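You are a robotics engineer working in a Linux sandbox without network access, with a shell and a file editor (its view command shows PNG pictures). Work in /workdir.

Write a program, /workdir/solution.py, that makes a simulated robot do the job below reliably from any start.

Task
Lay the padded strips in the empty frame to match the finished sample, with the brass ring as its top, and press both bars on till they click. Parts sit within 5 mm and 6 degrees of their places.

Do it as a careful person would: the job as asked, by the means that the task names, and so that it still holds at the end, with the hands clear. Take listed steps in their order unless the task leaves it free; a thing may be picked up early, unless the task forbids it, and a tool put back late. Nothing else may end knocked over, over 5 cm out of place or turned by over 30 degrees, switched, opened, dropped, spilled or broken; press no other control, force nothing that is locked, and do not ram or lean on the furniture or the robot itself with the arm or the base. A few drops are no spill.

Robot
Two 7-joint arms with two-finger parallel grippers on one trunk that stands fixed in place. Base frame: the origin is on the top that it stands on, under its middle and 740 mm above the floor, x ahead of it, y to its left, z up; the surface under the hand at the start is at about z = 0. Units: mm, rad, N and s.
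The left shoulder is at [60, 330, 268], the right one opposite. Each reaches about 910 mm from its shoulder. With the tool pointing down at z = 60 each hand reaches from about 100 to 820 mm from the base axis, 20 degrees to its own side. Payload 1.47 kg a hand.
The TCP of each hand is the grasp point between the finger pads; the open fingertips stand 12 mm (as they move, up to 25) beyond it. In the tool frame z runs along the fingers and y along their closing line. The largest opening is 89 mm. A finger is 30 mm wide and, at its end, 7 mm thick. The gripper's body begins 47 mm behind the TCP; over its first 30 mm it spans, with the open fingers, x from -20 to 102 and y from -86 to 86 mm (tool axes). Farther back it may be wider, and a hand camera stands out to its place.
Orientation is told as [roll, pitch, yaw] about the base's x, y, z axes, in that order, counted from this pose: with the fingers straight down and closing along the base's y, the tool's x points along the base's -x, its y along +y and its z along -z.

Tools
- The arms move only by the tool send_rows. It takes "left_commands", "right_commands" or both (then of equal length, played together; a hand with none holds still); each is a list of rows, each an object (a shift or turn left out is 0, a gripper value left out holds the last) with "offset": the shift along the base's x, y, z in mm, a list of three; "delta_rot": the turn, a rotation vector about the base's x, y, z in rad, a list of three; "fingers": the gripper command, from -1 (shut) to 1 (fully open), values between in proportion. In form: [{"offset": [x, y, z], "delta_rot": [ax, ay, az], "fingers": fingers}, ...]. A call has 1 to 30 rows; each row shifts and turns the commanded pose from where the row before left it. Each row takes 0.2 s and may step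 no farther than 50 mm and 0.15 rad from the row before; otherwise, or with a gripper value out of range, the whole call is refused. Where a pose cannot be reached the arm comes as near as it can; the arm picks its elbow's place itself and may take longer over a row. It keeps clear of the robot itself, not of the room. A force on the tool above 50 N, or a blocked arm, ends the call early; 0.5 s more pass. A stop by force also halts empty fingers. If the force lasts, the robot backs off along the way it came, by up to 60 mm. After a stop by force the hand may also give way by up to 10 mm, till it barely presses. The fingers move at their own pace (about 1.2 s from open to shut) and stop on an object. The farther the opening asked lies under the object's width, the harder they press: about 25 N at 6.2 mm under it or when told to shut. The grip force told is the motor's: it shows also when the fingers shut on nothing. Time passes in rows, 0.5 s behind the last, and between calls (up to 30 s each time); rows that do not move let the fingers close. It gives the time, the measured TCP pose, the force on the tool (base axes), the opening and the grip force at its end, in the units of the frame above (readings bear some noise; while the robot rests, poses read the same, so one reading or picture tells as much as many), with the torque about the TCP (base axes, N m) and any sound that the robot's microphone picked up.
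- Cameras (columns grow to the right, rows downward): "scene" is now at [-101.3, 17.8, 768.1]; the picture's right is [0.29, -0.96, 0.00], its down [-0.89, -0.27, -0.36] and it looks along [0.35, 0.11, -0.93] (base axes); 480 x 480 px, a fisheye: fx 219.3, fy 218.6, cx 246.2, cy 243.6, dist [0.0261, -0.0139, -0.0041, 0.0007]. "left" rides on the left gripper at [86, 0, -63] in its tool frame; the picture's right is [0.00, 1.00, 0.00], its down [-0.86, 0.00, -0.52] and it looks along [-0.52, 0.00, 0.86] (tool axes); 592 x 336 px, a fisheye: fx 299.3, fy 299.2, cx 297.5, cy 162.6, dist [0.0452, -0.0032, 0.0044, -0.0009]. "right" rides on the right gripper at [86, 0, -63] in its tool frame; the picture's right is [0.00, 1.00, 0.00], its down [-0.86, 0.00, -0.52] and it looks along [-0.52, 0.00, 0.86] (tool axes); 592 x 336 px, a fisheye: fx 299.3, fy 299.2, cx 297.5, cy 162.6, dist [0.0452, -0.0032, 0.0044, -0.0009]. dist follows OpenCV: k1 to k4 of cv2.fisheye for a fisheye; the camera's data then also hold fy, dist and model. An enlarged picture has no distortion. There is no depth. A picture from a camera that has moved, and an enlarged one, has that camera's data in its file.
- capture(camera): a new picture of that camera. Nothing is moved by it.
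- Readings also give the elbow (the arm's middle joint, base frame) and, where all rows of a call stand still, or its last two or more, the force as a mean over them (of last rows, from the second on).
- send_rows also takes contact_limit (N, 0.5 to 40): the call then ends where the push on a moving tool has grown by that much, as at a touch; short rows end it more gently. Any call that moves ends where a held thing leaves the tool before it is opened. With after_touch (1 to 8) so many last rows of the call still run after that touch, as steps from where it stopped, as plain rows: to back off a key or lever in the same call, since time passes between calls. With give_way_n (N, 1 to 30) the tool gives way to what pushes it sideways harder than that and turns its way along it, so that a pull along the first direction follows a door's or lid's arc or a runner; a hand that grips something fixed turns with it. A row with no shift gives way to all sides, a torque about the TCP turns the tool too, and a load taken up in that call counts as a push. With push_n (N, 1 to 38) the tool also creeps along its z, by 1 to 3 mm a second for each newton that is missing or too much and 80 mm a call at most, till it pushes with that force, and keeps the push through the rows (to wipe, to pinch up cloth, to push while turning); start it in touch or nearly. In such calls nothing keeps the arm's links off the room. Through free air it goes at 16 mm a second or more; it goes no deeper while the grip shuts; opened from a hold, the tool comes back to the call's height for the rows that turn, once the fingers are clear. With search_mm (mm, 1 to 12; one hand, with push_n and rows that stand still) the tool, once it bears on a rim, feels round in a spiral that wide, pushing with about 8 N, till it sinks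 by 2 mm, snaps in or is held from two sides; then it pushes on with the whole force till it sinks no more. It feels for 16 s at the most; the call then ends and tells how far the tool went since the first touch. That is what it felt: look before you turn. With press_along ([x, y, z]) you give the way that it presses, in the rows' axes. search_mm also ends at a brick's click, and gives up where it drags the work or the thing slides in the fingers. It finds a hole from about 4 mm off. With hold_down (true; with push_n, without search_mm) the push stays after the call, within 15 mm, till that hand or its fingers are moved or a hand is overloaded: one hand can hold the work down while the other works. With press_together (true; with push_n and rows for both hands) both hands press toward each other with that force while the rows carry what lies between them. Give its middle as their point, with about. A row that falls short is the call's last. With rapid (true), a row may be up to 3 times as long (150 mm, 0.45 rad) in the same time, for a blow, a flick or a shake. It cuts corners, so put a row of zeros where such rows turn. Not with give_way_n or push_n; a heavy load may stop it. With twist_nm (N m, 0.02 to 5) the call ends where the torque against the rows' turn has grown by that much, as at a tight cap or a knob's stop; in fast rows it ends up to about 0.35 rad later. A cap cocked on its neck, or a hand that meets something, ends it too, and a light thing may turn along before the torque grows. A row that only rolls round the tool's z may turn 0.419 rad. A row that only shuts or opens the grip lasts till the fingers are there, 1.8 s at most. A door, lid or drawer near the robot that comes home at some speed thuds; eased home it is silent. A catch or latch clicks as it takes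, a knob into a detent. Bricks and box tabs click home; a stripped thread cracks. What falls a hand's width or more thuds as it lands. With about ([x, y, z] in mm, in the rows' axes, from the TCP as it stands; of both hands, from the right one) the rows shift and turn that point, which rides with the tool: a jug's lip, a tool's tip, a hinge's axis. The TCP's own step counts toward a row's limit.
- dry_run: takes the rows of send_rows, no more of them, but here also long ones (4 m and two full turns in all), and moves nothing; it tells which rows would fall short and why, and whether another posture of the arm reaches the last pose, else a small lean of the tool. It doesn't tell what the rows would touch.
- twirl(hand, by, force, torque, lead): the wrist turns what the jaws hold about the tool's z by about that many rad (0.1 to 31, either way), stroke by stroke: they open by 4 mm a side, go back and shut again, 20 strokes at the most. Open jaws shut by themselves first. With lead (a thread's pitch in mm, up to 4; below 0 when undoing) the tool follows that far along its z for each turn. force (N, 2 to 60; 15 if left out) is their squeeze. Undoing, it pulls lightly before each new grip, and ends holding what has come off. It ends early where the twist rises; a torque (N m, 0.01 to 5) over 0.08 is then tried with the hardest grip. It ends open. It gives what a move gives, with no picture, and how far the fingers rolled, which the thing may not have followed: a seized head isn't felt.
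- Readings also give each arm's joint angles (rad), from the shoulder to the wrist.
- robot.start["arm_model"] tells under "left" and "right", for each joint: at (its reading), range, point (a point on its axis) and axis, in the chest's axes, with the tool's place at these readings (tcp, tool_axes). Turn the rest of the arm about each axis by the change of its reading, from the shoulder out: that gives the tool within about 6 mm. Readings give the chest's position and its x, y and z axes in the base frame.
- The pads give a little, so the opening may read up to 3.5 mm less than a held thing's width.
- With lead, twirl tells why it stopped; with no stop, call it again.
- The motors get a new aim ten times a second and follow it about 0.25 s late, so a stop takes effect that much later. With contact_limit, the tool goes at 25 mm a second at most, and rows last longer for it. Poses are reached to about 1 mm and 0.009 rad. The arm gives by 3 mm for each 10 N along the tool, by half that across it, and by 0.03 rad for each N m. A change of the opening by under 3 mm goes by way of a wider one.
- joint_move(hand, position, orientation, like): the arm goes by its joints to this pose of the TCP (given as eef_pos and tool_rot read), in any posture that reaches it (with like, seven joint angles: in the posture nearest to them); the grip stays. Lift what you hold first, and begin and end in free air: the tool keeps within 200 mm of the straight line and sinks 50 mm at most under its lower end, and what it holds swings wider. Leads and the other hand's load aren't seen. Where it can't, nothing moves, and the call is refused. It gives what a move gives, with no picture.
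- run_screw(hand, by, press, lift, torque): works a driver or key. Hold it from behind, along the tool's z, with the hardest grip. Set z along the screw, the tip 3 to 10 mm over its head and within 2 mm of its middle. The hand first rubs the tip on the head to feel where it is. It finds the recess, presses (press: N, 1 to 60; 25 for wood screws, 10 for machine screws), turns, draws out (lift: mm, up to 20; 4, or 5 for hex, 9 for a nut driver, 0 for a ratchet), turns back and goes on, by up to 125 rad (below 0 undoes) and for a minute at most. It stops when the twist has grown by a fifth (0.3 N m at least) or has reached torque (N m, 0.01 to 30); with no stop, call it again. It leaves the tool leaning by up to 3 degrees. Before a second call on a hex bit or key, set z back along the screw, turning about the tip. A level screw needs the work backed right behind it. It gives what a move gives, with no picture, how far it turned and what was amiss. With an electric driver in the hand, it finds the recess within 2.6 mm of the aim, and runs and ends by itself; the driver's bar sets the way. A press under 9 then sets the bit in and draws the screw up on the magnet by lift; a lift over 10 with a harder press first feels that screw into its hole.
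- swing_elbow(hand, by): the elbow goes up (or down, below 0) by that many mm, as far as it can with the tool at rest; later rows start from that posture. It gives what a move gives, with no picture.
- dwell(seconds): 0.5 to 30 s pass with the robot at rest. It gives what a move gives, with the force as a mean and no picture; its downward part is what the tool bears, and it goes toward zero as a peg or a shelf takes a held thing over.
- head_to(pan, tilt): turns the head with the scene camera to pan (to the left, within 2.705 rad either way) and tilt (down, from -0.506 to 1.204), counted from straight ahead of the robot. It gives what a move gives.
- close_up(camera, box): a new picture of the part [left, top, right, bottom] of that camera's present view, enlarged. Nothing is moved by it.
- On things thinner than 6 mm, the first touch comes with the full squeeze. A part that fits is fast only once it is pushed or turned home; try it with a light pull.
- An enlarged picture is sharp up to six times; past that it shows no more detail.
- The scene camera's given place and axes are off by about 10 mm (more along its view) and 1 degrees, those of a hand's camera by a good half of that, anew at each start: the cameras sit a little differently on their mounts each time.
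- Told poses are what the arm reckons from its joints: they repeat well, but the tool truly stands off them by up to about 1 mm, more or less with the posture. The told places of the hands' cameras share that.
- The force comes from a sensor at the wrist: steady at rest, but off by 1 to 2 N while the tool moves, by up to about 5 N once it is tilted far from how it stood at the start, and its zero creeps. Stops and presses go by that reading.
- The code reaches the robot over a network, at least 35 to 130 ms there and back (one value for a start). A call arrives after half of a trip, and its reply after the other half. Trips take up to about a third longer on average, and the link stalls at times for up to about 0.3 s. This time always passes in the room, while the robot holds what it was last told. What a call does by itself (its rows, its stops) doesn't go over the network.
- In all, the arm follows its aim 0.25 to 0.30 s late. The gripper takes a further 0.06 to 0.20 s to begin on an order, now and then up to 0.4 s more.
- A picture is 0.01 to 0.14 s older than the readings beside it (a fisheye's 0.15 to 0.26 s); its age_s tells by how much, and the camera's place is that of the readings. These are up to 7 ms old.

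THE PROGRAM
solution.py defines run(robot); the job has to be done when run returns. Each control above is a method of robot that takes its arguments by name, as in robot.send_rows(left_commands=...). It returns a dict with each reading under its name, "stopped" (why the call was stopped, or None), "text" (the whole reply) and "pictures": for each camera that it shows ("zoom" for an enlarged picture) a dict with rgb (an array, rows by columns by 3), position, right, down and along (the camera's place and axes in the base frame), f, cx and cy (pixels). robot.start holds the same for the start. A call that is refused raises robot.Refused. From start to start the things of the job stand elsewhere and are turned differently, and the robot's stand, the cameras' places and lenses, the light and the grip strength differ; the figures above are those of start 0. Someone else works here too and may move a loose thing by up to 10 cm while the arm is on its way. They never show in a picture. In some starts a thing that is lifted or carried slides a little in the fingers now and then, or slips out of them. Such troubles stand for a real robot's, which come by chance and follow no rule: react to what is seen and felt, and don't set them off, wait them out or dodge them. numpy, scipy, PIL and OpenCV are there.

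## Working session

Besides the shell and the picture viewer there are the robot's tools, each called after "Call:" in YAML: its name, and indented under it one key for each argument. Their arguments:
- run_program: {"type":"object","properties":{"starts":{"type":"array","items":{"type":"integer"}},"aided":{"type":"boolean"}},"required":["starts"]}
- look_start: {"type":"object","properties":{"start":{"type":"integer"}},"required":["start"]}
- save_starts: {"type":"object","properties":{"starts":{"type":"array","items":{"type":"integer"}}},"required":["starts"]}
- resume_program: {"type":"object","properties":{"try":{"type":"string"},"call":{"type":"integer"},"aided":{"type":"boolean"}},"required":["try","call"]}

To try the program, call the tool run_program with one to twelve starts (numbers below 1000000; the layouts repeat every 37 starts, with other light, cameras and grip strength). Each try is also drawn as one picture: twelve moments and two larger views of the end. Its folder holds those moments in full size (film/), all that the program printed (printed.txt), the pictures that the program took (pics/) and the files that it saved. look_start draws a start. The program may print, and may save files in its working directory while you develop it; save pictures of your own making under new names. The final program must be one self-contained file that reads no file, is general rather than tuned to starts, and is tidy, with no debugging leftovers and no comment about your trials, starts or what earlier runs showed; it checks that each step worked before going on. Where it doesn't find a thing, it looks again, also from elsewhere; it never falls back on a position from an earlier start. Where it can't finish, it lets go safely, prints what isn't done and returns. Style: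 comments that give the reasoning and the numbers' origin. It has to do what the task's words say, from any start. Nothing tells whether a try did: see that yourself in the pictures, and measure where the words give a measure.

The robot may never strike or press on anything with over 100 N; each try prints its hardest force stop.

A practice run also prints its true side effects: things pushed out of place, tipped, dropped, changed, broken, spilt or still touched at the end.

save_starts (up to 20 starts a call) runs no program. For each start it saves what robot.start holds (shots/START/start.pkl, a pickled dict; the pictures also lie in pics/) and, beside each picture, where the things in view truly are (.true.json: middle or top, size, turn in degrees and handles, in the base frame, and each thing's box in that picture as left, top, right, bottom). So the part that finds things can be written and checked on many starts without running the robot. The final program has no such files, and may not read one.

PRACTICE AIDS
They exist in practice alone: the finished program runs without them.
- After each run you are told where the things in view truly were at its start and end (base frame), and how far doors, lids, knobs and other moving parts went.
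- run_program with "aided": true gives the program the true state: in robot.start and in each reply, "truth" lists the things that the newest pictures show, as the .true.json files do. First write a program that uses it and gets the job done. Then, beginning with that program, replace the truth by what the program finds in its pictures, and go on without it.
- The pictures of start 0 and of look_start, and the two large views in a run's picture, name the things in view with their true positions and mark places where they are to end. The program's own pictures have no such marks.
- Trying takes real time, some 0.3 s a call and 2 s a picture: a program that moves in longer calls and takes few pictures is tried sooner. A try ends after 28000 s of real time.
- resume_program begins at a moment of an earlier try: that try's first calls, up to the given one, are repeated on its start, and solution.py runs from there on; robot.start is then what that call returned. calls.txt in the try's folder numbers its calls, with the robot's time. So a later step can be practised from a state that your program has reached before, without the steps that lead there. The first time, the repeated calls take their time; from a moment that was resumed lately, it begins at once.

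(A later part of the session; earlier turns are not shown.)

```bash
cd /workdir && ls && cat src/a_base.py && cat src/c_see.py
```

```text
__pycache__
b0.py
b1.py
b2.py
b3.py
bm.py
build.sh
c.sh
cases.pkl
dev.py
e1.py
e2.py
e3.py
e4.py
e5.py
e6.py
e7.py
e8.py
e9.py
ed.py
faces.pkl
fake.py
final.sh
geo.py
lg.sh
lib.py
mk.py
n1.py
n2.pkl
n2.py
n3.py
n4.pkl
n4.py
n5.py
n6.py
n7.py
off.py
pics
pn.py
r1.py
r2.py
r3.py
res.sh
runs
sh.py
shots
solution.py
src
src_v1
src_v2
start0
t1.py
t10.py
t11.py
t12.py
t13.py
t14.py
t15.py
t16.py
t17.py
t18.py
t19.py
t2.py
t20.py
t21.py
t22.py
t3.py
t4.py
t5.py
t6.py
t7.py
t8.py
t9.py
t_arm.py
t_chart.py
t_col.py
t_col2.py
t_frame.py
t_keys.py
t_mask.py
u1.py
u2.py
v
x1.py
x2.py
xp.py
"""Lays a log-cabin patchwork of padded strips in a frame and presses its two bars on.

Units are mm, rad, N and s; places are in the robot's base frame unless a name says otherwise.

The frame has about a millimetre of play, while the arm stops up to a millimetre off its aim.
So no strip is aimed straight into its slot: each is held by its top edge, lowered a little
off its place, slid against what already lies there, and only then let go.
"""
import copy
import itertools
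from dataclasses import dataclass

import cv2
import numpy as np
from scipy.ndimage import gaussian_filter
from scipy.optimize import linear_sum_assignment, minimize
from scipy.sparse.csgraph import dijkstra
from scipy.spatial.transform import Rotation
from scipy.stats import theilslopes

X, Y, Z = np.eye(3)
HANDS = ("left", "right")

# The tool's axes with the fingers straight down and no turn, as the task defines them.
DOWN = np.diag([-1.0, 1.0, -1.0])


class Trouble(Exception):
    """A step didn't work; the caller looks again and tries another way."""


class Refusal(Trouble):
    """The robot refused a call, so nothing has moved."""


class Cornered(Trouble):
    """No hand can grip the part where it lies."""


# A picture that shows next to nothing can also leave a fit without anything to go by.
FAILURES = (Trouble, ValueError, IndexError, cv2.error)


# ---------------------------------------------------------------------------- geometry

def turn(axis, angle):
    """The rotation matrix about a unit axis."""
    return cv2.Rodrigues(np.asarray(axis, float) * angle)[0]


def rotvec(R):
    return Rotation.from_matrix(R).as_rotvec()


def unit(v):
    return v / np.linalg.norm(v, axis=-1, keepdims=True)


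def wrap(angle):
    return (angle + np.pi) % (2 * np.pi) - np.pi


class Pose:
    """A place p and axes R (as columns)."""

    def __init__(self, p=(0, 0, 0), R=None):
        self.p = np.array(p, float)
        self.R = np.eye(3) if R is None else np.array(R, float)

    @staticmethod
    def flat(x, y, z, yaw):
        return Pose((x, y, z), turn(Z, yaw))

    def __matmul__(self, other):
        return Pose(self(other.p), self.R @ other.R)

    def __call__(self, points):
        return np.asarray(points, float) @ self.R.T + self.p

    def inv(self):
        return Pose(-self.R.T @ self.p, self.R.T)

    def shifted(self, by):
        return Pose(self.p + by, self.R)

    def nudged(self, six):
        """Shifted along and turned about its own axes."""
        return self @ Pose(six[:3], turn(six[3:], 1.0))

    @property
    def yaw(self):
        return np.arctan2(self.R[1, 0], self.R[0, 0])


def box_points(low, high, count=2):
    """A grid through a box; with count 2, its corners."""
    return np.array(list(itertools.product(*np.linspace(low, high, count).T)))


# Directions all round, which stand for a ball's surface.
BALL = unit(box_points((-1, -1, -1), (1, 1, 1), 4))
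# The same for the eighth of a ball that rounds a corner.
ROUNDING = unit(np.vstack([np.eye(3), [(1, 1, 1)], *itertools.permutations((0.87, 0.5, 0))]))


def box_distance(points, low, high):
    """Signed distance of points from a box that lies along their axes."""
    d = np.maximum(np.subtract(low, points), np.subtract(points, high))
    return np.linalg.norm(np.maximum(d, 0), axis=-1) + np.minimum(d.max(-1), 0)


def solve(residuals, x, spread, rounds=3, noise=0.5):
    """Gauss-Newton from x that heeds little what lies far out (Cauchy weights).

    Each unknown is believed to lie within its spread of zero. Errors along an edge go
    together, so all the points count only as much as 40 independent ones would.
    """
    x, spread = np.array(x, float), np.asarray(spread, float)
    for _ in range(rounds):
        r = residuals(x)
        J = np.stack([(residuals(x + step) - r) / 1e-3 for step in np.diag(spread * 1e-3)], 1)
        scale = max(noise, np.median(np.abs(r))) * 2
        w = 40 / len(r) / noise ** 2 / (1 + (r / scale) ** 2)
        x -= spread * np.linalg.solve(J.T * w @ J + np.eye(len(x)), J.T * w @ r + x / spread)
    return x


# ---------------------------------------------------------------------------- the parts

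# Sizes measured on the parts; heights count from the table.
WIDE, HIGH, SQUARE = 20.0, 18.0, 32.0   # a strip's width and height; the middle patch's side
PLATE, INSET = 1.5, 2.0                 # its backing's thickness, and how far that stands back
FLOOR, RAIL, TRAY = 6.0, 14.0, 8.0      # the frame's felt, the top of its rails, a tray's top
INNER, OUTER = 96.6, 112.4              # half the frame's width inside and outside its rails
RING = 126.0                            # from the frame's middle to the ring's
PEG_ALONG, PEG_ACROSS = 82.0, 104.5     # the four pegs, on the ring's rail and the one opposite
PEG = 8.0                               # how far they stand up from the rails
BAR = (225.0, 26.0, 18.0)               # a bar's length, its cap's width, its height
STEM, CAP = 14.4, 6.0                   # the width of a bar's stem and its cap's thickness
CLUTTER = 36.0                          # nothing loose on the table stands higher


class Part:
    """A strip or a bar. Its own x runs along it, its z toward its padded face or cap."""

    def __init__(self, colour, size, slot):
        self.colour, self.size, self.slot = colour, np.array(size, float), slot
        self.half = self.size / 2
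        self.is_bar = colour == "brown"
        self.pose = None       # where it was last seen
        self.done = False
        self.mirages = []      # places where a closer look showed something else or nothing
        self.failed = []       # grasps that the arm didn't get into
        self.misfits = 0       # how often it didn't go into its place
        self.doubts = 0        # how often a look at it wasn't believed; each makes the next milder
        self.misgrips = 0      # how often in a row the fingers found another width than they should
        self.fell = False      # it may lie any way up
        self.not_up = None     # the axis that a grip showed isn't the upright one
        # Each is a rounded body on a plain foot: the cap on the stem, the pad on the backing.
        x, y, z = self.half
        if self.is_bar:
            self.waist, radius, foot = z - CAP, 1.5, (x - 1, STEM / 2)
        else:
            self.waist, radius, foot = PLATE - z, 3.0, (x - INSET, y - INSET)
        self.foot = box_points((-foot[0], -foot[1], -z), (*foot, self.waist))
        core = box_points((radius - x, radius - y, self.waist + radius), self.half - radius)
        signs = box_points((-1, -1, -1), (1, 1, 1))
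        self.body = (core[:, None] + radius * signs[:, None] * ROUNDING).reshape(-1, 3)

    def __str__(self):
        return "a bar" if self.is_bar else f"the {self.colour} piece of {self.size[0]:.0f} mm"

    def resting(self, x, y, R, ground):
        """Its pose with the axes R when it rests on the ground."""
        return Pose((x, y, ground + self.half @ np.abs(R[2])), R)


# ---------------------------------------------------------------------------- seeing

# Colours as log(R/G), log(B/G) and log G, less those of the table's wood in the same picture:
# that takes out each camera's cast and exposure. Measured on the parts' upper faces.
CLOTHS = {"red": (0.78, 0.30, -0.77), "orange": (0.61, -0.03, -0.41), "pink": (0.21, 0.36, -0.12),
          "yellow": (-0.02, -0.56, 0.10), "green": (-0.60, -0.13, -0.19),
          "teal": (-0.78, 0.29, -0.24), "blue": (-0.40, 0.71, -0.41),
          "cream": (-0.12, 0.13, 0.23), "white": (-0.19, 0.29, 0.36)}
PALETTE = {**CLOTHS, "brown": (0.08, 0.07, -0.49), "wood": (0, 0, 0), "tray": (-0.22, 0.30, -0.45)}
BACKING = (-0.12, 0.20, 0.0)
# The two pale cloths are hardly told from the backing but by their checks, this many mm apart.
CHECKS = {"white": 5.05, "cream": 6.1}
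GREY = np.array(CLOTHS["white"][:2])


def colour_cost(colour, known, shade=0.35):
    """How unlike a known colour each pixel is, as minus a log likelihood.

    Shade and glare wash a colour out toward grey and change its brightness, but keep its hue,
    so the hue is held to most strictly.
    """
    strength = np.linalg.norm(known[:2] - GREY)
    u = (known[:2] - GREY) / strength if strength > 0.1 else unit(-GREY)
    a, b = colour[..., 0] - known[0], colour[..., 1] - known[1]
    along, across = 0.04 + 0.2 * strength, 0.025 + 0.05 * strength
    return (((a * u[0] + b * u[1]) / along) ** 2 + ((a * u[1] - b * u[0]) / across) ** 2
            + ((colour[..., 2] - known[2]) / shade) ** 2) / 2 + np.log(along * across)


def classify(colour):
    """For each name in the palette, how likely each pixel is to show that colour."""
    cost = np.stack([colour_cost(colour, known) for known in PALETTE.values()]).astype(np.float32)
    odds = np.exp(cost.min(0) - cost)
    return dict(zip(PALETTE, odds / odds.sum(0)))


def sample(image, uv):
    uv = uv.astype(np.float32)
    grid = uv if uv.ndim == 3 else uv[None]
    out = cv2.remap(image, grid[..., 0], grid[..., 1], cv2.INTER_LINEAR,
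                    borderMode=cv2.BORDER_REPLICATE)
    return out if uv.ndim == 3 else out[0]


class View:
    """A picture with its camera; mount corrects where the camera is told to be."""

    def __init__(self, picture, mount=np.zeros(6)):
        self.rgb = picture["rgb"].astype(np.float32)
        axes = np.stack([picture[k] for k in ("right", "down", "along")], 1)
        self.told = Pose(picture["position"], Rotation.from_matrix(axes).as_matrix())
        self.pose = self.told.nudged(mount)
        self.f = np.array([picture["f"], picture.get("fy", picture["f"])])
        self.centre = np.array([picture["cx"], picture["cy"]])
        self.dist = picture.get("dist")
        self.clear = np.ones(self.rgb.shape[:2], np.float32)
        self.clear[[0, 1, -2, -1]] = self.clear[:, [0, 1, -2, -1]] = 0
        # The added 6 keeps the grain of dark pixels from swamping their ratios.
        log = np.log(cv2.GaussianBlur(self.rgb, (0, 0), 0.8) + 6)
        colour = np.stack([log[..., 0] - log[..., 1], log[..., 2] - log[..., 1], log[..., 1]], -1)
        self.colour = colour - self.wood(colour[::3, ::3].reshape(-1, 3))

    @staticmethod
    def wood(pixels):
        """The wood is the commonest bright colour whose blue lacks 1.5 times what its red gains."""
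        a, b, light = pixels.T
        near = (b < -0.15) & (b > -0.55) & (np.abs(a + 0.65 * b) < 0.08) & (light > 4.4)
        wood = np.array([0.2, -0.3, 4.9], np.float32)
        for _ in range(3):
            if near.sum() > 100:
                wood = np.median(pixels[near], 0)
            near = (np.hypot(a - wood[0], b - wood[1]) < 0.07) & (light > 4.4)
        return wood

    def project(self, points, pose=None):
        pose = pose or self.pose
        q = (points - pose.p) @ pose.R
        if self.dist is None:
            return self.centre + self.f * q[..., :2] / np.maximum(q[..., 2:], 1)
        r = np.hypot(q[..., 0], q[..., 1]) + 1e-9
        angle = np.arctan2(r, q[..., 2])
        bent = angle * np.polyval([*self.dist[::-1], 1], angle ** 2)
        return self.centre + self.f * q[..., :2] * (bent / r)[..., None]

    def shows(self, uv):
        return sample(self.clear, uv) > 0.9

    def pixels_per_mm(self, point):
        return self.f[0] / np.linalg.norm(point - self.pose.p)

    def block(self, points):
        """Leaves out what a convex body with these points hides."""
        points = points[unit(points - self.pose.p) @ self.pose.R[:, 2] > 0.15]
        if len(points) > 2:
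            cv2.fillConvexPoly(self.clear, cv2.convexHull(self.project(points).astype(np.int32)), 0)

    def block_box(self, pose, low, high):
        self.block(pose(box_points(low, high, 5)))

    def block_balls(self, centres, radii):
        for centre, radius in zip(centres, radii):
            # The balls right at the camera stand for its own mount, which it doesn't see.
            if np.linalg.norm(centre - self.pose.p) > radius + 60:
                self.block(centre + radius * BALL)

    def edges(self, like, uv, normal, reach):
        """Along each normal, the point within reach pixels where like falls from 1 to 0.

        Gives these points and how clear each fall is. The colours say which edge it is; the
        picture's own slope there says where it is, to a part of a pixel.
        """
        t = np.arange(-np.ceil(reach) - 5, np.ceil(reach) + 5.01, 0.5)
        line = uv[:, None] + t[None, :, None] * normal[:, None]
        aside = (normal[:, ::-1] * (1, -1))[:, None]
        total = np.cumsum(np.mean([sample(like, line + k * aside) for k in (-1.5, 0, 1.5)], 0), 1)
        rgb = np.mean([sample(self.rgb, line + k * aside) for k in (-1.5, 0, 1.5)], 0)
        i = np.arange(10, len(t) - 10)
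        fall = (total[:, i - 1] - total[:, i - 9] - total[:, i + 8] + total[:, i]) / 8
        best = (fall * (1 - 0.3 * (t[i] / reach) ** 2)).argmax(1)
        rows = np.arange(len(uv))
        around = rgb[rows[:, None], i[best][:, None] + np.arange(-5, 6)]
        slope = np.linalg.norm(around[:, 2:] - around[:, :-2], axis=-1)
        slope = np.maximum(slope - 0.5 * slope.max(1, keepdims=True), 0) + 1e-6
        found = t[i[best]] + 0.5 * slope @ np.arange(-4, 5) / slope.sum(1)
        return uv + found[:, None] * normal, fall[rows, best]


class Edges:
    """Points on a body's edges, matched with where one view shows those edges."""

    def __init__(self, view, like, pose, points, along, inward, reach):
        uv = view.project(pose(points))
        normal = unit(view.project(pose(points + 0.1 * along)) - uv)[:, ::-1] * (1, -1)
        inside = view.project(pose(points + 0.1 * inward)) - uv
        normal *= -np.sign((inside * normal).sum(1))[:, None]
        shown = view.shows(uv - 3 * normal) & view.shows(uv + 3 * normal)
        self.view, self.tried = view, points[shown]
        found, clear = view.edges(like, uv, normal, reach)
        good = shown & (clear > 0.3)
        self.points, self.found, self.normal = points[good], found[good], normal[good]

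    def misses(self, pose, camera=None, stretch=1.0):
        uv = self.view.project(pose(self.points * (stretch, 1, 1)), camera)
        return ((uv - self.found) * self.normal).sum(1)

    def support(self, pose, camera=None, stretch=1.0):
        """The share of the edges in view that were found about where the body has them."""
        allowed = max(1.5, 0.8 * self.view.pixels_per_mm(pose.p))
        close = np.exp(-(self.misses(pose, camera, stretch) / allowed) ** 2)
        return close.sum() / max(len(self.tried), 6)


def backing_stands_out(part, eye):
    return eye[2] < part.waist and not part.is_bar and part.colour not in CHECKS


def silhouette(part, eye):
    """The edges that bound a part's coloured faces as seen from eye, in its own axes.

    Gives points on them, their directions, directions into the colour, and the whole outline.
    """
    vertices = np.vstack([part.body, part.foot]) if part.is_bar else part.body
    rays = vertices - eye
    w = unit(-eye)
    u = unit(np.cross(w, np.eye(3)[np.abs(w).argmin()]))
    flat = np.stack([rays @ u, rays @ np.cross(w, u)], 1) / np.maximum(rays @ w, 1)[:, None]
    order = cv2.convexHull(flat.astype(np.float32) * 1e3, returnPoints=False).ravel()
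    hull, in_body = vertices[order], order < len(part.body)
    # A line from a bar's cap to its stem only spans the step between them.
    sides = [(a, b, -(a + b)) for a, b, real in
             zip(hull, np.roll(hull, 1, 0), in_body == np.roll(in_body, 1)) if real]
    if backing_stands_out(part, eye):
        # The grey backing is in view: the colour ends at its near edges, not at the pad's far ones.
        sides = [s for s in sides if max(s[0][2], s[1][2]) > part.waist + 3.1]
        x, y, z = part.foot[-1]
        for s in (1, -1):
            if s * eye[0] > x or not sides:
                sides.append((np.array([s * x, -y, z]), np.array([s * x, y, z]), s * X + Z))
            if s * eye[1] > y:
                sides.append((np.array([-x, s * y, z]), np.array([x, s * y, z]), s * Y + Z))
    rows = []
    for a, b, inward in sides:
        # Ends are short but alone tell the place along the part, so they are sampled closer.
        length = np.linalg.norm(b - a)
        count = int(min(length / 2, 6 + length / 8) + 0.4)
        rows += [(a + (b - a) * (k + 0.5) / count, (b - a) / length, unit(inward))
                 for k in range(count)]
    outline = np.concatenate([np.linspace(a, b, 6) for a, b in zip(hull, np.roll(hull, -1, 0))])
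    return (*np.reshape(rows or [(X, Y, Z)], (-1, 3, 3)).transpose(1, 0, 2), outline)


def own_colours(view, part, pose):
    """How much each pixel looks like the inside of the part's outline rather than its surround."""
    eye = pose.inv()(view.pose.p)
    inside = np.zeros(view.clear.shape, np.uint8)
    cv2.fillPoly(inside, [view.project(pose(silhouette(part, eye)[3])).round().astype(np.int32)], 1)
    if backing_stands_out(part, eye):
        backing = box_points(part.foot[0], part.foot[-1], 5)
        cv2.fillConvexPoly(inside, cv2.convexHull(view.project(pose(backing)).astype(np.int32)), 0)
    band = max(5.0, 9 * view.pixels_per_mm(pose.p))
    away = cv2.distanceTransform(1 - inside, cv2.DIST_L2, 3)
    near = away < 2 * band + 8
    bins = np.clip((view.colour[near] + (1.2, 1.2, 2.4)) / (0.04, 0.04, 0.15), 0, (63, 63, 23))
    bins = np.ravel_multi_index(bins.astype(int).T, (64, 64, 24))

    def share(mask):
        count = np.bincount(bins[(mask & (view.clear > 0))[near]], minlength=64 * 64 * 24)
        return gaussian_filter(count.reshape(64, 64, 24) / np.float32(count.sum() + 1), 0.7,
                               truncate=3).ravel()[bins]

    own, other = share(cv2.erode(inside, np.ones((3, 3))) > 0), share((away > 1.5) & (away < band))
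    like = np.zeros(inside.shape, np.float32)
    like[near] = own / (own + other + 2e-5)
    return like


def checked(view, part, pose, side):
    """How surely the padded face (side 1) or the backing (-1) shows the pale cloth's checks."""
    along = np.arange(4 - part.half[0], part.half[0] - 4)
    grid = np.stack(np.broadcast_arrays(along[:, None], np.arange(-4, 5), side * part.half[2]), -1)
    uv = view.project(pose(grid))
    light = sample(view.colour, uv)[..., 2].mean(1)
    light = (light - gaussian_filter(light, 3)) * view.shows(uv).all(1)
    periods = np.arange(3, 12, 0.04)
    waves = np.abs(np.exp(2j * np.pi * along / periods[:, None]) @ light)
    peak = waves[np.abs(periods / CHECKS[part.colour] - 1) < 0.04].max()
    # Checks stand 4 to 10 times over the other periods; the backing's grain stays under 3.
    return np.clip((peak / (np.median(waves) + 1e-6) - 2.5) / 1.5, 0, 1)


def faces_agree(view, part, pose):
    """The share of what the view shows of the part that looks as those faces should."""
    eye = pose.inv()(view.pose.p)
    grid = box_points(3 - part.half, part.half - 3, 5)
    agree = total = 1e-3
    for axis, side in itertools.product(range(3), (1, -1)):
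        points = grid[grid[:, axis] == grid[0, axis]]
        points[:, axis] = side * part.half[axis]
        facing = side * unit(eye - points)[:, axis]
        uv = view.project(pose(points))
        weight = view.shows(uv) * (facing > 0.2) * facing / part.size[axis]
        if not weight.any():
            continue
        # Brightness says little here, as sides lie in shade and the hand casts its own.
        own, backing, wood = (colour_cost(sample(view.colour, uv), known, shade=3.0)
                              for known in (PALETTE[part.colour], BACKING, PALETTE["wood"]))
        if part.is_bar:
            right, weight = own < np.minimum(backing, wood) + 1, weight * (axis == 2)
        elif part.colour in CHECKS:
            right = 1.0 * (np.minimum(own, backing) < wood + 1)
            if axis == 2 and facing.mean() > 0.35:
                right *= 0.75 + 0.25 * side * (2 * checked(view, part, pose, side) - 1)
        elif (axis, side) == (2, -1):
            right = backing < own
        else:
            right = own < np.minimum(backing, wood) + 1
        agree, total = agree + weight @ right, total + weight.sum()
    return agree / total


@dataclass
class Fit:
    pose: Pose
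    length: float = 0.0
    outline: float = 0.0    # the share of its outline that the views bear out
    faces: float = 0.0      # the share of its faces that look right
    ends: tuple = (0, 0)    # for each end, the share that is found; -1 where no view shows it

    @property
    def score(self):
        return self.outline * self.faces


def fit_part(views, part, guess, spread, reaches=(8, 4, 2), stretch=1e-4):
    """Fits the part's outline to the views, looking within each of reaches (mm) in turn.

    spread tells how far it may shift along and turn about its own axes from guess, and
    stretch by what share its length may differ.
    """
    def match(view, pose, reach):
        points, along, inward, _ = silhouette(part, pose.inv()(view.pose.p))
        pixels = max(2.0, reach * view.pixels_per_mm(pose.p))
        return Edges(view, own_colours(view, part, pose), pose, points, along, inward, pixels)

    x = np.zeros(7)
    for reach in reaches:
        matches = [match(view, guess.nudged(x[:6]), reach) for view in views]
        if sum(len(m.points) for m in matches) < 10:
            return Fit(guess)
        x = solve(lambda y: np.concatenate([m.misses(guess.nudged(y[:6]), stretch=1 + y[6])
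                                            for m in matches]), x, (*spread, stretch))
    pose = guess.nudged(x[:6])
    shares = [(m.support(pose, None, 1 + x[6]), faces_agree(m.view, part, pose)) for m in matches]
    # End faces lie in shade, so they are found less exactly; 4 mm still tells parts apart.
    matches, ends = [match(view, pose, 4) for view in views], []
    for side in (1, -1):
        counts = [[(side * points[:, 0] > part.half[0] - 3.2).sum() for points in (m.points, m.tried)]
                  for m in matches]
        ends.append(max([found / tried for found, tried in counts if tried >= 5], default=-1))
    return Fit(pose, part.size[0] * (1 + x[6]), *np.mean(shares, 0), ends)


def levelled(views, part, fit, grounds):
    """The fit held to lying flat at one of these heights, where it nearly says so already.

    An outline tells little about how a part is rolled, and the pads don't quite square it.
    A bar's is the less sure, as its stem can't be told from the shadow under its cap.
    """
    pose = fit.pose
    up = np.abs(pose.R[2]).argmax()
    normal = pose.R[:, up] * np.sign(pose.R[2, up])
    roll, height = (0.32, 6) if part.is_bar else (0.22, 3)
    # With one end on a tray it would rise by the tray's height or more over its length.
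    rise = 0 if up == 0 else abs(pose.R[2, 0]) * part.size[0]
    if normal[2] < np.cos(roll) or rise > 0.55 * TRAY:
        return fit
    R, upward = Rotation.align_vectors([Z], [normal])[0].as_matrix() @ pose.R, np.arange(3) == up
    spread = (*np.where(upward, 0.2, 3), *np.where(upward, 0.05, 0.002))
    best = (0.7 * fit.score, fit)
    for guess in (part.resting(*pose.p[:2], R, ground) for ground in grounds):
        if abs(guess.p[2] - pose.p[2]) < height:
            flat = fit_part(views, part, guess, spread, (2.5, 1.5))
            flat.pose.p[2] = guess.p[2]
            best = max(best, (flat.score, flat), key=lambda b: b[0])
    return best[1]
```

```bash
cd /workdir && cat src/b_arm.py
```

```text
# ---------------------------------------------------------------------------- the arms

# Straight up, an arm is out of the other's way and hides little from the scene camera.
PARKED = np.array([0.8, -0.1, 0.0, 0.6, 0.0, 0.5, 0.0])

# The links as chains of balls, read off pictures of the arm standing straight up:
# the joint that carries it, from, to (from the shoulder, y toward the other arm) and radius.
LINKS = [(1, (0, 0, 0), (0, 10, 0), 55), (2, (0, 75, 0), (0, 60, 100), 52),
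         (2, (0, 60, 100), (0, 0, 170), 50), (3, (0, 0, 170), (52, 0, 293), 52),
         (4, (52, -70, 293), (-25, -65, 320), 48), (4, (-25, -65, 320), (-25, -30, 430), 46),
         (4, (-25, -30, 430), (-25, 0, 500), 46), (5, (-25, 0, 500), (-25, -10, 635), 45),
         (5, (-25, -10, 635), (-25, -50, 635), 45), (6, (-25, 0, 635), (-101, 0, 635), 45),
         (6, (-101, 0, 635), (-101, 0, 740), 42)]


def chain(a, b, radius):
    """Balls (x, y, z, radius) along a line, no farther apart than their radius."""
    count = int(np.linalg.norm(np.subtract(b, a)) / radius) + 2
    return np.linspace((*a, radius), (*b, radius), count)


# The scene camera's pole, with its foot and the bracket above that.
POLE = np.vstack([chain((0, 0, 5), (0, 0, 30), 48), chain((0, 0, 60), (0, 0, 100), 30),
                  chain((-50, 0, 102), (45, 0, 102), 26), chain((0, 0, 120), (-130, 0, 760), 22)])


NO_LOAD = np.zeros((0, 4))


def fingertip(opening):
    """How far the tips stand beyond the TCP: each finger swings on a link of 55 mm."""
    return np.sqrt(55 ** 2 - ((opening - 18) / 2) ** 2) - 30.04


def straight_down(tool):
    """The tool's axes if it pointed straight down with its fingers closing the same way."""
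    return turn(Z, np.arctan2(-tool.R[0, 1], tool.R[1, 1])) @ DOWN


def hand_balls(opening):
    """The gripper with its camera as balls in the tool's axes."""
    tip, y = fingertip(opening), opening / 2
    balls = [(0, 0, -75, 35), (0, 0, -110, 40), (88, 0, -68, 18), (55, 0, -85, 20),
             (-38, 0, -90, 20)]
    for s in (1, -1):
        balls += [(x, s * (y + 3.5), tip - 3.5, 3.5) for x in (-11.5, 0, 11.5)]
        balls += [(x, s * (y + 7), tip - 24, 7) for x in (-8, 8)]
        balls += [(0, s * (y + 14), tip - 45, 14), (0, s * (y + 26), -50, 16)]
    return np.array(balls, float)


def ball_gaps(a, b):
    """For each set of balls in a, the least gap to any ball in b."""
    apart = np.sqrt(np.maximum((a[..., :3] ** 2).sum(-1)[..., None] + (b[:, :3] ** 2).sum(-1)
                               - 2 * a[..., :3] @ b[:, :3].T, 0))
    return (apart - a[..., 3:] - b[:, 3]).min((-1, -2))


def box_gaps(balls, boxes):
    """For each set of balls, the least gap to any of the boxes (pose, low, high)."""
    gaps = [(box_distance(pose.inv()(balls[..., :3]), low, high) - balls[..., 3]).min(-1)
            for pose, low, high in boxes]
    return np.min(gaps + [np.full(balls.shape[:-2], 1e3)], 0)


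class Arm:
    """One arm: what it can reach, what it would meet, and its moves."""

    def __init__(self, robot, hand, readings, furniture):
        self.robot, self.hand, self.readings, self.furniture = robot, hand, readings, furniture
        model = robot.start["arm_model"][hand]
        chest = Pose(robot.start["chest position"], np.array(robot.start["chest axes"]).T)
        self.limits = np.array(model["range"]).T
        self.points, self.axes = chest(model["point"]), unit(np.array(model["axis"]) @ chest.R.T)
        self.tcp = chest @ Pose(model["tcp"], np.array(model["tool_axes"]).T)
        # The model is told for the start's angles; move it to where all angles are zero.
        R, p = self.links(-np.array([model["at"]]))
        self.points = np.einsum("ijk,ik->ij", R[0, :7], self.points) + p[0, :7]
        self.axes = np.einsum("ijk,ik->ij", R[0, :7], self.axes)
        self.tcp = Pose(p[0, 7], R[0, 7]) @ self.tcp
        self.shoulder = self.points[0]
        inward = (1, -np.sign(self.shoulder[1]), 1)
        chains = [chain(self.shoulder + np.multiply(a, inward),
                        self.shoulder + np.multiply(b, inward), r) for _, a, b, r in LINKS]
        self.link_balls = np.vstack(chains)
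        self.link_of = np.concatenate([[link[0]] * len(c) for link, c in zip(LINKS, chains)])
        self.column = chain((*self.shoulder[:2], 45), self.shoulder, 50)
        self.foot = np.array([(*(self.shoulder * (1, 1, 0) + 50 * turn(Z, a) @ X), 14)
                              for a in np.arange(0, 2 * np.pi, np.pi / 8)])
        self.other = None
        self.mount = np.zeros(6)      # the correction of its camera's told place
        self.tip_error = 0.0          # how much farther its tips reach than the camera says
        self.load = NO_LOAD           # what it carries, as balls in the tool's axes
        self.clicks = 0               # how many the microphone has picked up during its moves
        self.aim = self.pose          # the pose last commanded; rows count from there

    @property
    def pose(self):
        R = Rotation.from_euler("xyz", self.readings[self.hand + "_tool_rot"]).as_matrix()
        return Pose(self.readings[self.hand + "_eef_pos"], R @ DOWN)

    @property
    def q(self):
        return np.array(self.readings[self.hand + "_joint angles"])

    @property
    def opening(self):
        return float(np.clip(self.readings[self.hand + "_gripper_width"], 0, 89))

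    @property
    def force(self):
        return np.array(self.readings[self.hand + "_ft_force"])

    def links(self, q):
        """How each link is turned and shifted from the zero posture, for many postures."""
        R, p = [np.tile(np.eye(3), (len(q), 1, 1))], [np.zeros((len(q), 3))]
        for point, axis, angle in zip(self.points, self.axes, q.T):
            K, angle = np.cross(np.eye(3), axis), angle[:, None, None]
            step = np.eye(3) + np.sin(angle) * K + (1 - np.cos(angle)) * (K @ K)
            p.append(p[-1] + np.einsum("nij,nj->ni", R[-1], point - step @ point))
            R.append(R[-1] @ step)
        return np.stack(R, 1), np.stack(p, 1)

    def tool_at(self, q):
        R, p = self.links(q[None])
        return Pose(p[0, 7], R[0, 7]) @ self.tcp

    def postures(self, poses):
        """Joint angles for each pose with the elbow upright, and whether they reach it well."""
        goal_p, goal_R = np.array([t.p for t in poses]), np.array([t.R for t in poses])
        out = goal_p - 200 * goal_R[:, :, 2] - self.shoulder
        bearing = np.arctan2(out[:, 1], out[:, 0])
        yaw = np.arctan2(-goal_R[:, 0, 1], goal_R[:, 1, 1])
        q = np.tile([0, 0.3, 0, 1.8, 0, 1.0, 0], (len(poses), 1))
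        q[:, 0], q[:, 6] = np.sign(self.axes[0, 2]) * np.array([bearing,
                                                                wrap(np.pi - yaw + bearing)])
        for _ in range(22):
            R, p = self.links(q)
            tcp = R[:, 7] @ self.tcp.p + p[:, 7]
            twist = np.cross(R[:, 7] @ self.tcp.R, goal_R, axis=1).sum(2) / 2
            error = np.hstack([(goal_p - tcp) / 300, twist])
            axes = np.einsum("nijk,ik->nij", R[:, :7], self.axes)
            levers = tcp[:, None] - np.einsum("nijk,ik->nij", R[:, :7], self.points) - p[:, :7]
            Jt = np.concatenate([np.cross(axes, levers) / 300, axes], 2)
            Jt[:, 2] = 0
            step = (Jt @ np.linalg.solve(Jt.transpose(0, 2, 1) @ Jt + 1e-3 * np.eye(6),
                                         error[..., None]))[..., 0]
            q += step / np.maximum(np.abs(step).max(1, keepdims=True) / 0.4, 1)
        q[:, 6] = wrap(q[:, 6])
        # Close to a joint's end or with a straight arm, rows make the elbow swing far out.
        room = np.minimum(q - self.limits[0], self.limits[1] - q)
        return q, ((np.abs(error).max(1) < 1e-3) & (room.min(1) > 0.12) & (room[:, 6] > 0.2)
                   & (q[:, 3] > 0.62) & (np.abs(q[:, 4]) < 2))

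    def balls(self, q, opening, load=None):
        """The balls of the links and those of the hand with its load, for many postures."""
        R, p = self.links(q)
        hand = np.vstack([hand_balls(opening), self.load if load is None else load])
        links = np.einsum("nijk,ik->nij", R[:, self.link_of], self.link_balls[:, :3])
        in_hand = self.tcp(hand[:, :3]) @ R[:, 7].transpose(0, 2, 1) + p[:, 7:]
        return [np.dstack([centres, np.tile(radii, (len(q), 1))]) for centres, radii in
                ((links + p[:, self.link_of], self.link_balls[:, 3]), (in_hand, hand[:, 3]))]

    def body(self, q=None):
        links, hand = self.balls((self.q if q is None else q)[None], self.opening)
        return np.vstack([self.foot, self.column, links[0], hand[0]])

    def clearance(self, q, opening, load=None):
        """The gap to the furniture and to the robot itself, with the other arm parked."""
        links, hand = self.balls(q, opening, load)
        moving = np.concatenate([links, hand], 1)
        forearm = np.concatenate([links[:, self.link_of >= 5], hand], 1)
        # The controller keeps a hand up to 31 mm off the arms' columns, by how it is turned.
        column = np.minimum(ball_gaps(forearm, self.column), ball_gaps(moving, self.other.column))
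        # The furniture is known from the scene camera only, to about 10 mm.
        return np.min([box_gaps(moving, self.furniture) - 10,
                       column - 31, ball_gaps(hand, self.foot),
                       ball_gaps(moving, np.vstack([POLE, self.other.body(PARKED)])) - 8,
                       (links[..., 2] - links[..., 3]).min(1) - CLUTTER], 0)

    def feasible(self, poses, opening, load=None):
        q, reached = self.postures(poses)
        gaps = np.full(len(q), -1e3)
        if reached.any():
            gaps[reached] = self.clearance(q[reached], opening, load)
        return q, gaps

    def call(self, control, **arguments):
        try:
            reply = getattr(self.robot, control)(**arguments)
        except self.robot.Refused as why:
            raise Refusal(f"{control} was refused: {why}") from None
        self.readings.update(reply)
        self.clicks += any(line.startswith("heard") and ("snap" in line or "click" in line)
                           for line in reply["text"].splitlines())
        return reply

    def move(self, *poses, opening=None, step=30.0, **options):
        """In straight lines through the poses, step mm a row; the fingers move meanwhile."""
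        rows, last = [], self.aim
        for pose in poses:
            shift, twist = pose.p - last.p, rotvec(pose.R @ last.R.T)
            count = int(max(np.linalg.norm(shift) / step, np.linalg.norm(twist) / 0.1)) + 1
            rows += [{"offset": (shift / count).tolist(), "delta_rot": (twist / count).tolist()}
                     for _ in range(count)]
            last = pose
        if opening is not None:
            rows[0]["fingers"] = opening / 44.5 - 1
        reply = self.call("send_rows", **{self.hand + "_commands": rows}, **options)
        strayed = np.linalg.norm(self.pose.p - last.p) > 4
        self.aim = self.pose if reply["stopped"] or strayed else last
        if not options and (reply["stopped"] or strayed):
            raise Trouble(f"the {self.hand} arm fell short: {reply['stopped']}")
        return reply

    def feel(self, pose, newtons=4.0, step=4.0):
        """Slowly to the pose, stopping at a touch; tells whether it got there freely."""
        reply = self.move(pose, step=step, contact_limit=newtons)
        return not reply["stopped"] and np.linalg.norm(self.pose.p - pose.p) < 3

    def settle(self, pose, within=0.35):
        """The joints stick about a millimetre short of their aim, so it aims past by the miss."""
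        rest = self.force
        for _ in range(3):
            shift, twist = pose.p - self.pose.p, rotvec(pose.R @ self.pose.R.T)
            if (max(np.abs(shift).max(), 80 * np.abs(twist).max()) < within
                    or np.linalg.norm(self.force - rest) > 5):
                break
            self.move(Pose(self.aim.p + shift, turn(twist, 1.0) @ self.aim.R))

    def grip(self, opening):
        self.call("send_rows", **{self.hand + "_commands": [{"fingers": opening / 44.5 - 1}]})

    def passable(self, a, b, margin):
        """Whether the joints can go straight from a to b, no nearer to things than at its ends."""
        q = np.linspace(a, b, int(np.abs(b - a).max() / 0.04) + 2)
        gaps, hand = self.clearance(q, self.opening), self.balls(q, self.opening)[1]
        heights = (hand[..., 2] - hand[..., 3]).min(1)
        R, p = self.links(q)
        tcp = R[:, 7] @ self.tcp.p + p[:, 7]
        # The last two are joint_move's own bounds of 200 and 50 mm, with a margin.
        return (gaps.min() > min(margin, gaps[0], gaps[-1]) - 2
                and heights.min() > min(CLUTTER + 10, heights[0], heights[-1]) - 2
                and np.linalg.norm(tcp - np.linspace(tcp[0], tcp[-1], len(q)), axis=1).max() < 180
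                and tcp[:, 2].min() > min(tcp[0, 2], tcp[-1, 2]) - 40)

    def stopovers(self, goal, many):
        """Postures above and beside the straight way to goal, to go round by."""
        straight, nodes = np.linspace(self.q, goal, 3 if many else 5), []
        for q in straight:
            out = (self.tool_at(q).p - self.shoulder) * (1, 1, 0)
            spots = [out, 380 * unit(out)]
            if many:
                # Drawn in or swung aside, a long part has room to turn clear of the easel.
                spots += [270 * unit(out)] + [0.85 * turn(Z, a) @ out for a in (0.3, -0.3)]
            found, reached = self.postures([
                Pose.flat(*(self.shoulder + spot)[:2], z, np.pi + np.arctan2(spot[1], spot[0]))
                @ Pose(R=DOWN) for spot in spots for z in (125, 210, 360)])
            nodes += [(*posture[:6], wrist) for posture in found[reached]
                      for wrist in (straight[:, 6] if many else q[6:])]
        nodes = np.array([PARKED, *nodes])
        return nodes[self.clearance(nodes, self.opening) > 10]

    def route(self, goal, refused, many, margin):
        """The postures on the quickest free way to goal, or None; low ways are preferred."""
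        if not refused and self.passable(self.q, goal, margin):
            return [goal]
        nodes = np.vstack([self.q, goal, self.stopovers(goal, many)])
        heights = np.array([self.tool_at(n).p[2] for n in nodes])
        # Seconds at 0.8 rad/s and one for each stop; a dropped part falls less from a low way.
        cost = np.abs(nodes[:, None] - nodes).max(-1) / 0.8 + 1 + heights / 200
        for leg in refused:
            cost[np.ix_(*(np.abs(nodes - end).max(1) < 0.15 for end in leg))] = np.inf
        checked = set()
        while True:
            total, before = dijkstra(cost, indices=0, return_predecessors=True)
            if np.isinf(total[1]):
                return None
            way = [1]
            while way[0]:
                way.insert(0, before[way[0]])
            # A blocked way is most often blocked near its ends, so those legs are tried first.
            legs = list(zip(way, way[1:]))
            for leg in legs[-1:] + legs[:-1]:
                if leg not in checked and not self.passable(*nodes[list(leg)], margin):
                    cost[leg] = np.inf
                    break
                checked.add(leg)
            else:
                return list(nodes[way[1:]])

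    def joint_move(self, q, pose=None):
        pose = pose or self.tool_at(q)
        rpy = Rotation.from_matrix(pose.R @ DOWN).as_euler("xyz")
        reply = self.call("joint_move", hand=self.hand, position=pose.p.tolist(),
                          orientation=rpy.tolist(), like=q.tolist())
        self.aim = self.pose if reply["stopped"] else pose
        if reply["stopped"]:
            raise Trouble(f"the {self.hand} arm was stopped: {reply['stopped']}")

    def go(self, goal, pose=None):
        """By a free way to the posture goal; round another way where a leg is refused."""
        refused = []
        while True:
            way = (self.route(goal, refused, False, 15) or self.route(goal, refused, True, 15)
                   or self.route(goal, refused, True, 0))
            if way is None:
                raise Trouble(f"the {self.hand} arm finds no free way")
            try:
                for k, q in enumerate(way, 1):
                    self.joint_move(q, pose if k == len(way) else None)
                return
            except Refusal:
                refused.append((self.q, q))
                note("refused", self.pose, self.tool_at(q), q=self.q * 10, to=q * 10)
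                if len(refused) == 3:
                    raise

    def park(self):
        if np.abs(self.q - PARKED)[:6].max() > 0.25:
            self.go(np.append(PARKED[:6], self.q[6] / 2))

    def travel(self, pose):
        """To the pose through free air, once the other arm is out of the way."""
        self.other.park()
        q, reached = self.postures([pose])
        if not reached[0]:
            raise Trouble(f"the {self.hand} arm can't reach {pose.p.round()}")
        self.go(q[0], pose)

    def look(self):
        """A picture from the hand, without what the fingers and the robot's own body hide."""
        # A picture is up to 0.26 s old, so the arm must have stood still for that long.
        self.call("dwell", seconds=0.5)
        view = View(self.robot.capture(camera=self.hand)["pictures"][self.hand], self.mount)
        y, tip = self.opening / 2, fingertip(self.opening)
        for s, (x, thick, back) in itertools.product((1, -1), ((16, 9, -1), (16, 19, 16),
                                                               (18, 30, 36), (20, 45, 52))):
            view.block_box(self.pose, (-x, s * (y - 0.5), -45), (x, s * (y + thick), tip - back))
        body = np.vstack([POLE, self.foot, self.column, self.other.foot, self.other.column])
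        view.block_balls(body[:, :3], body[:, 3])
        return view
```

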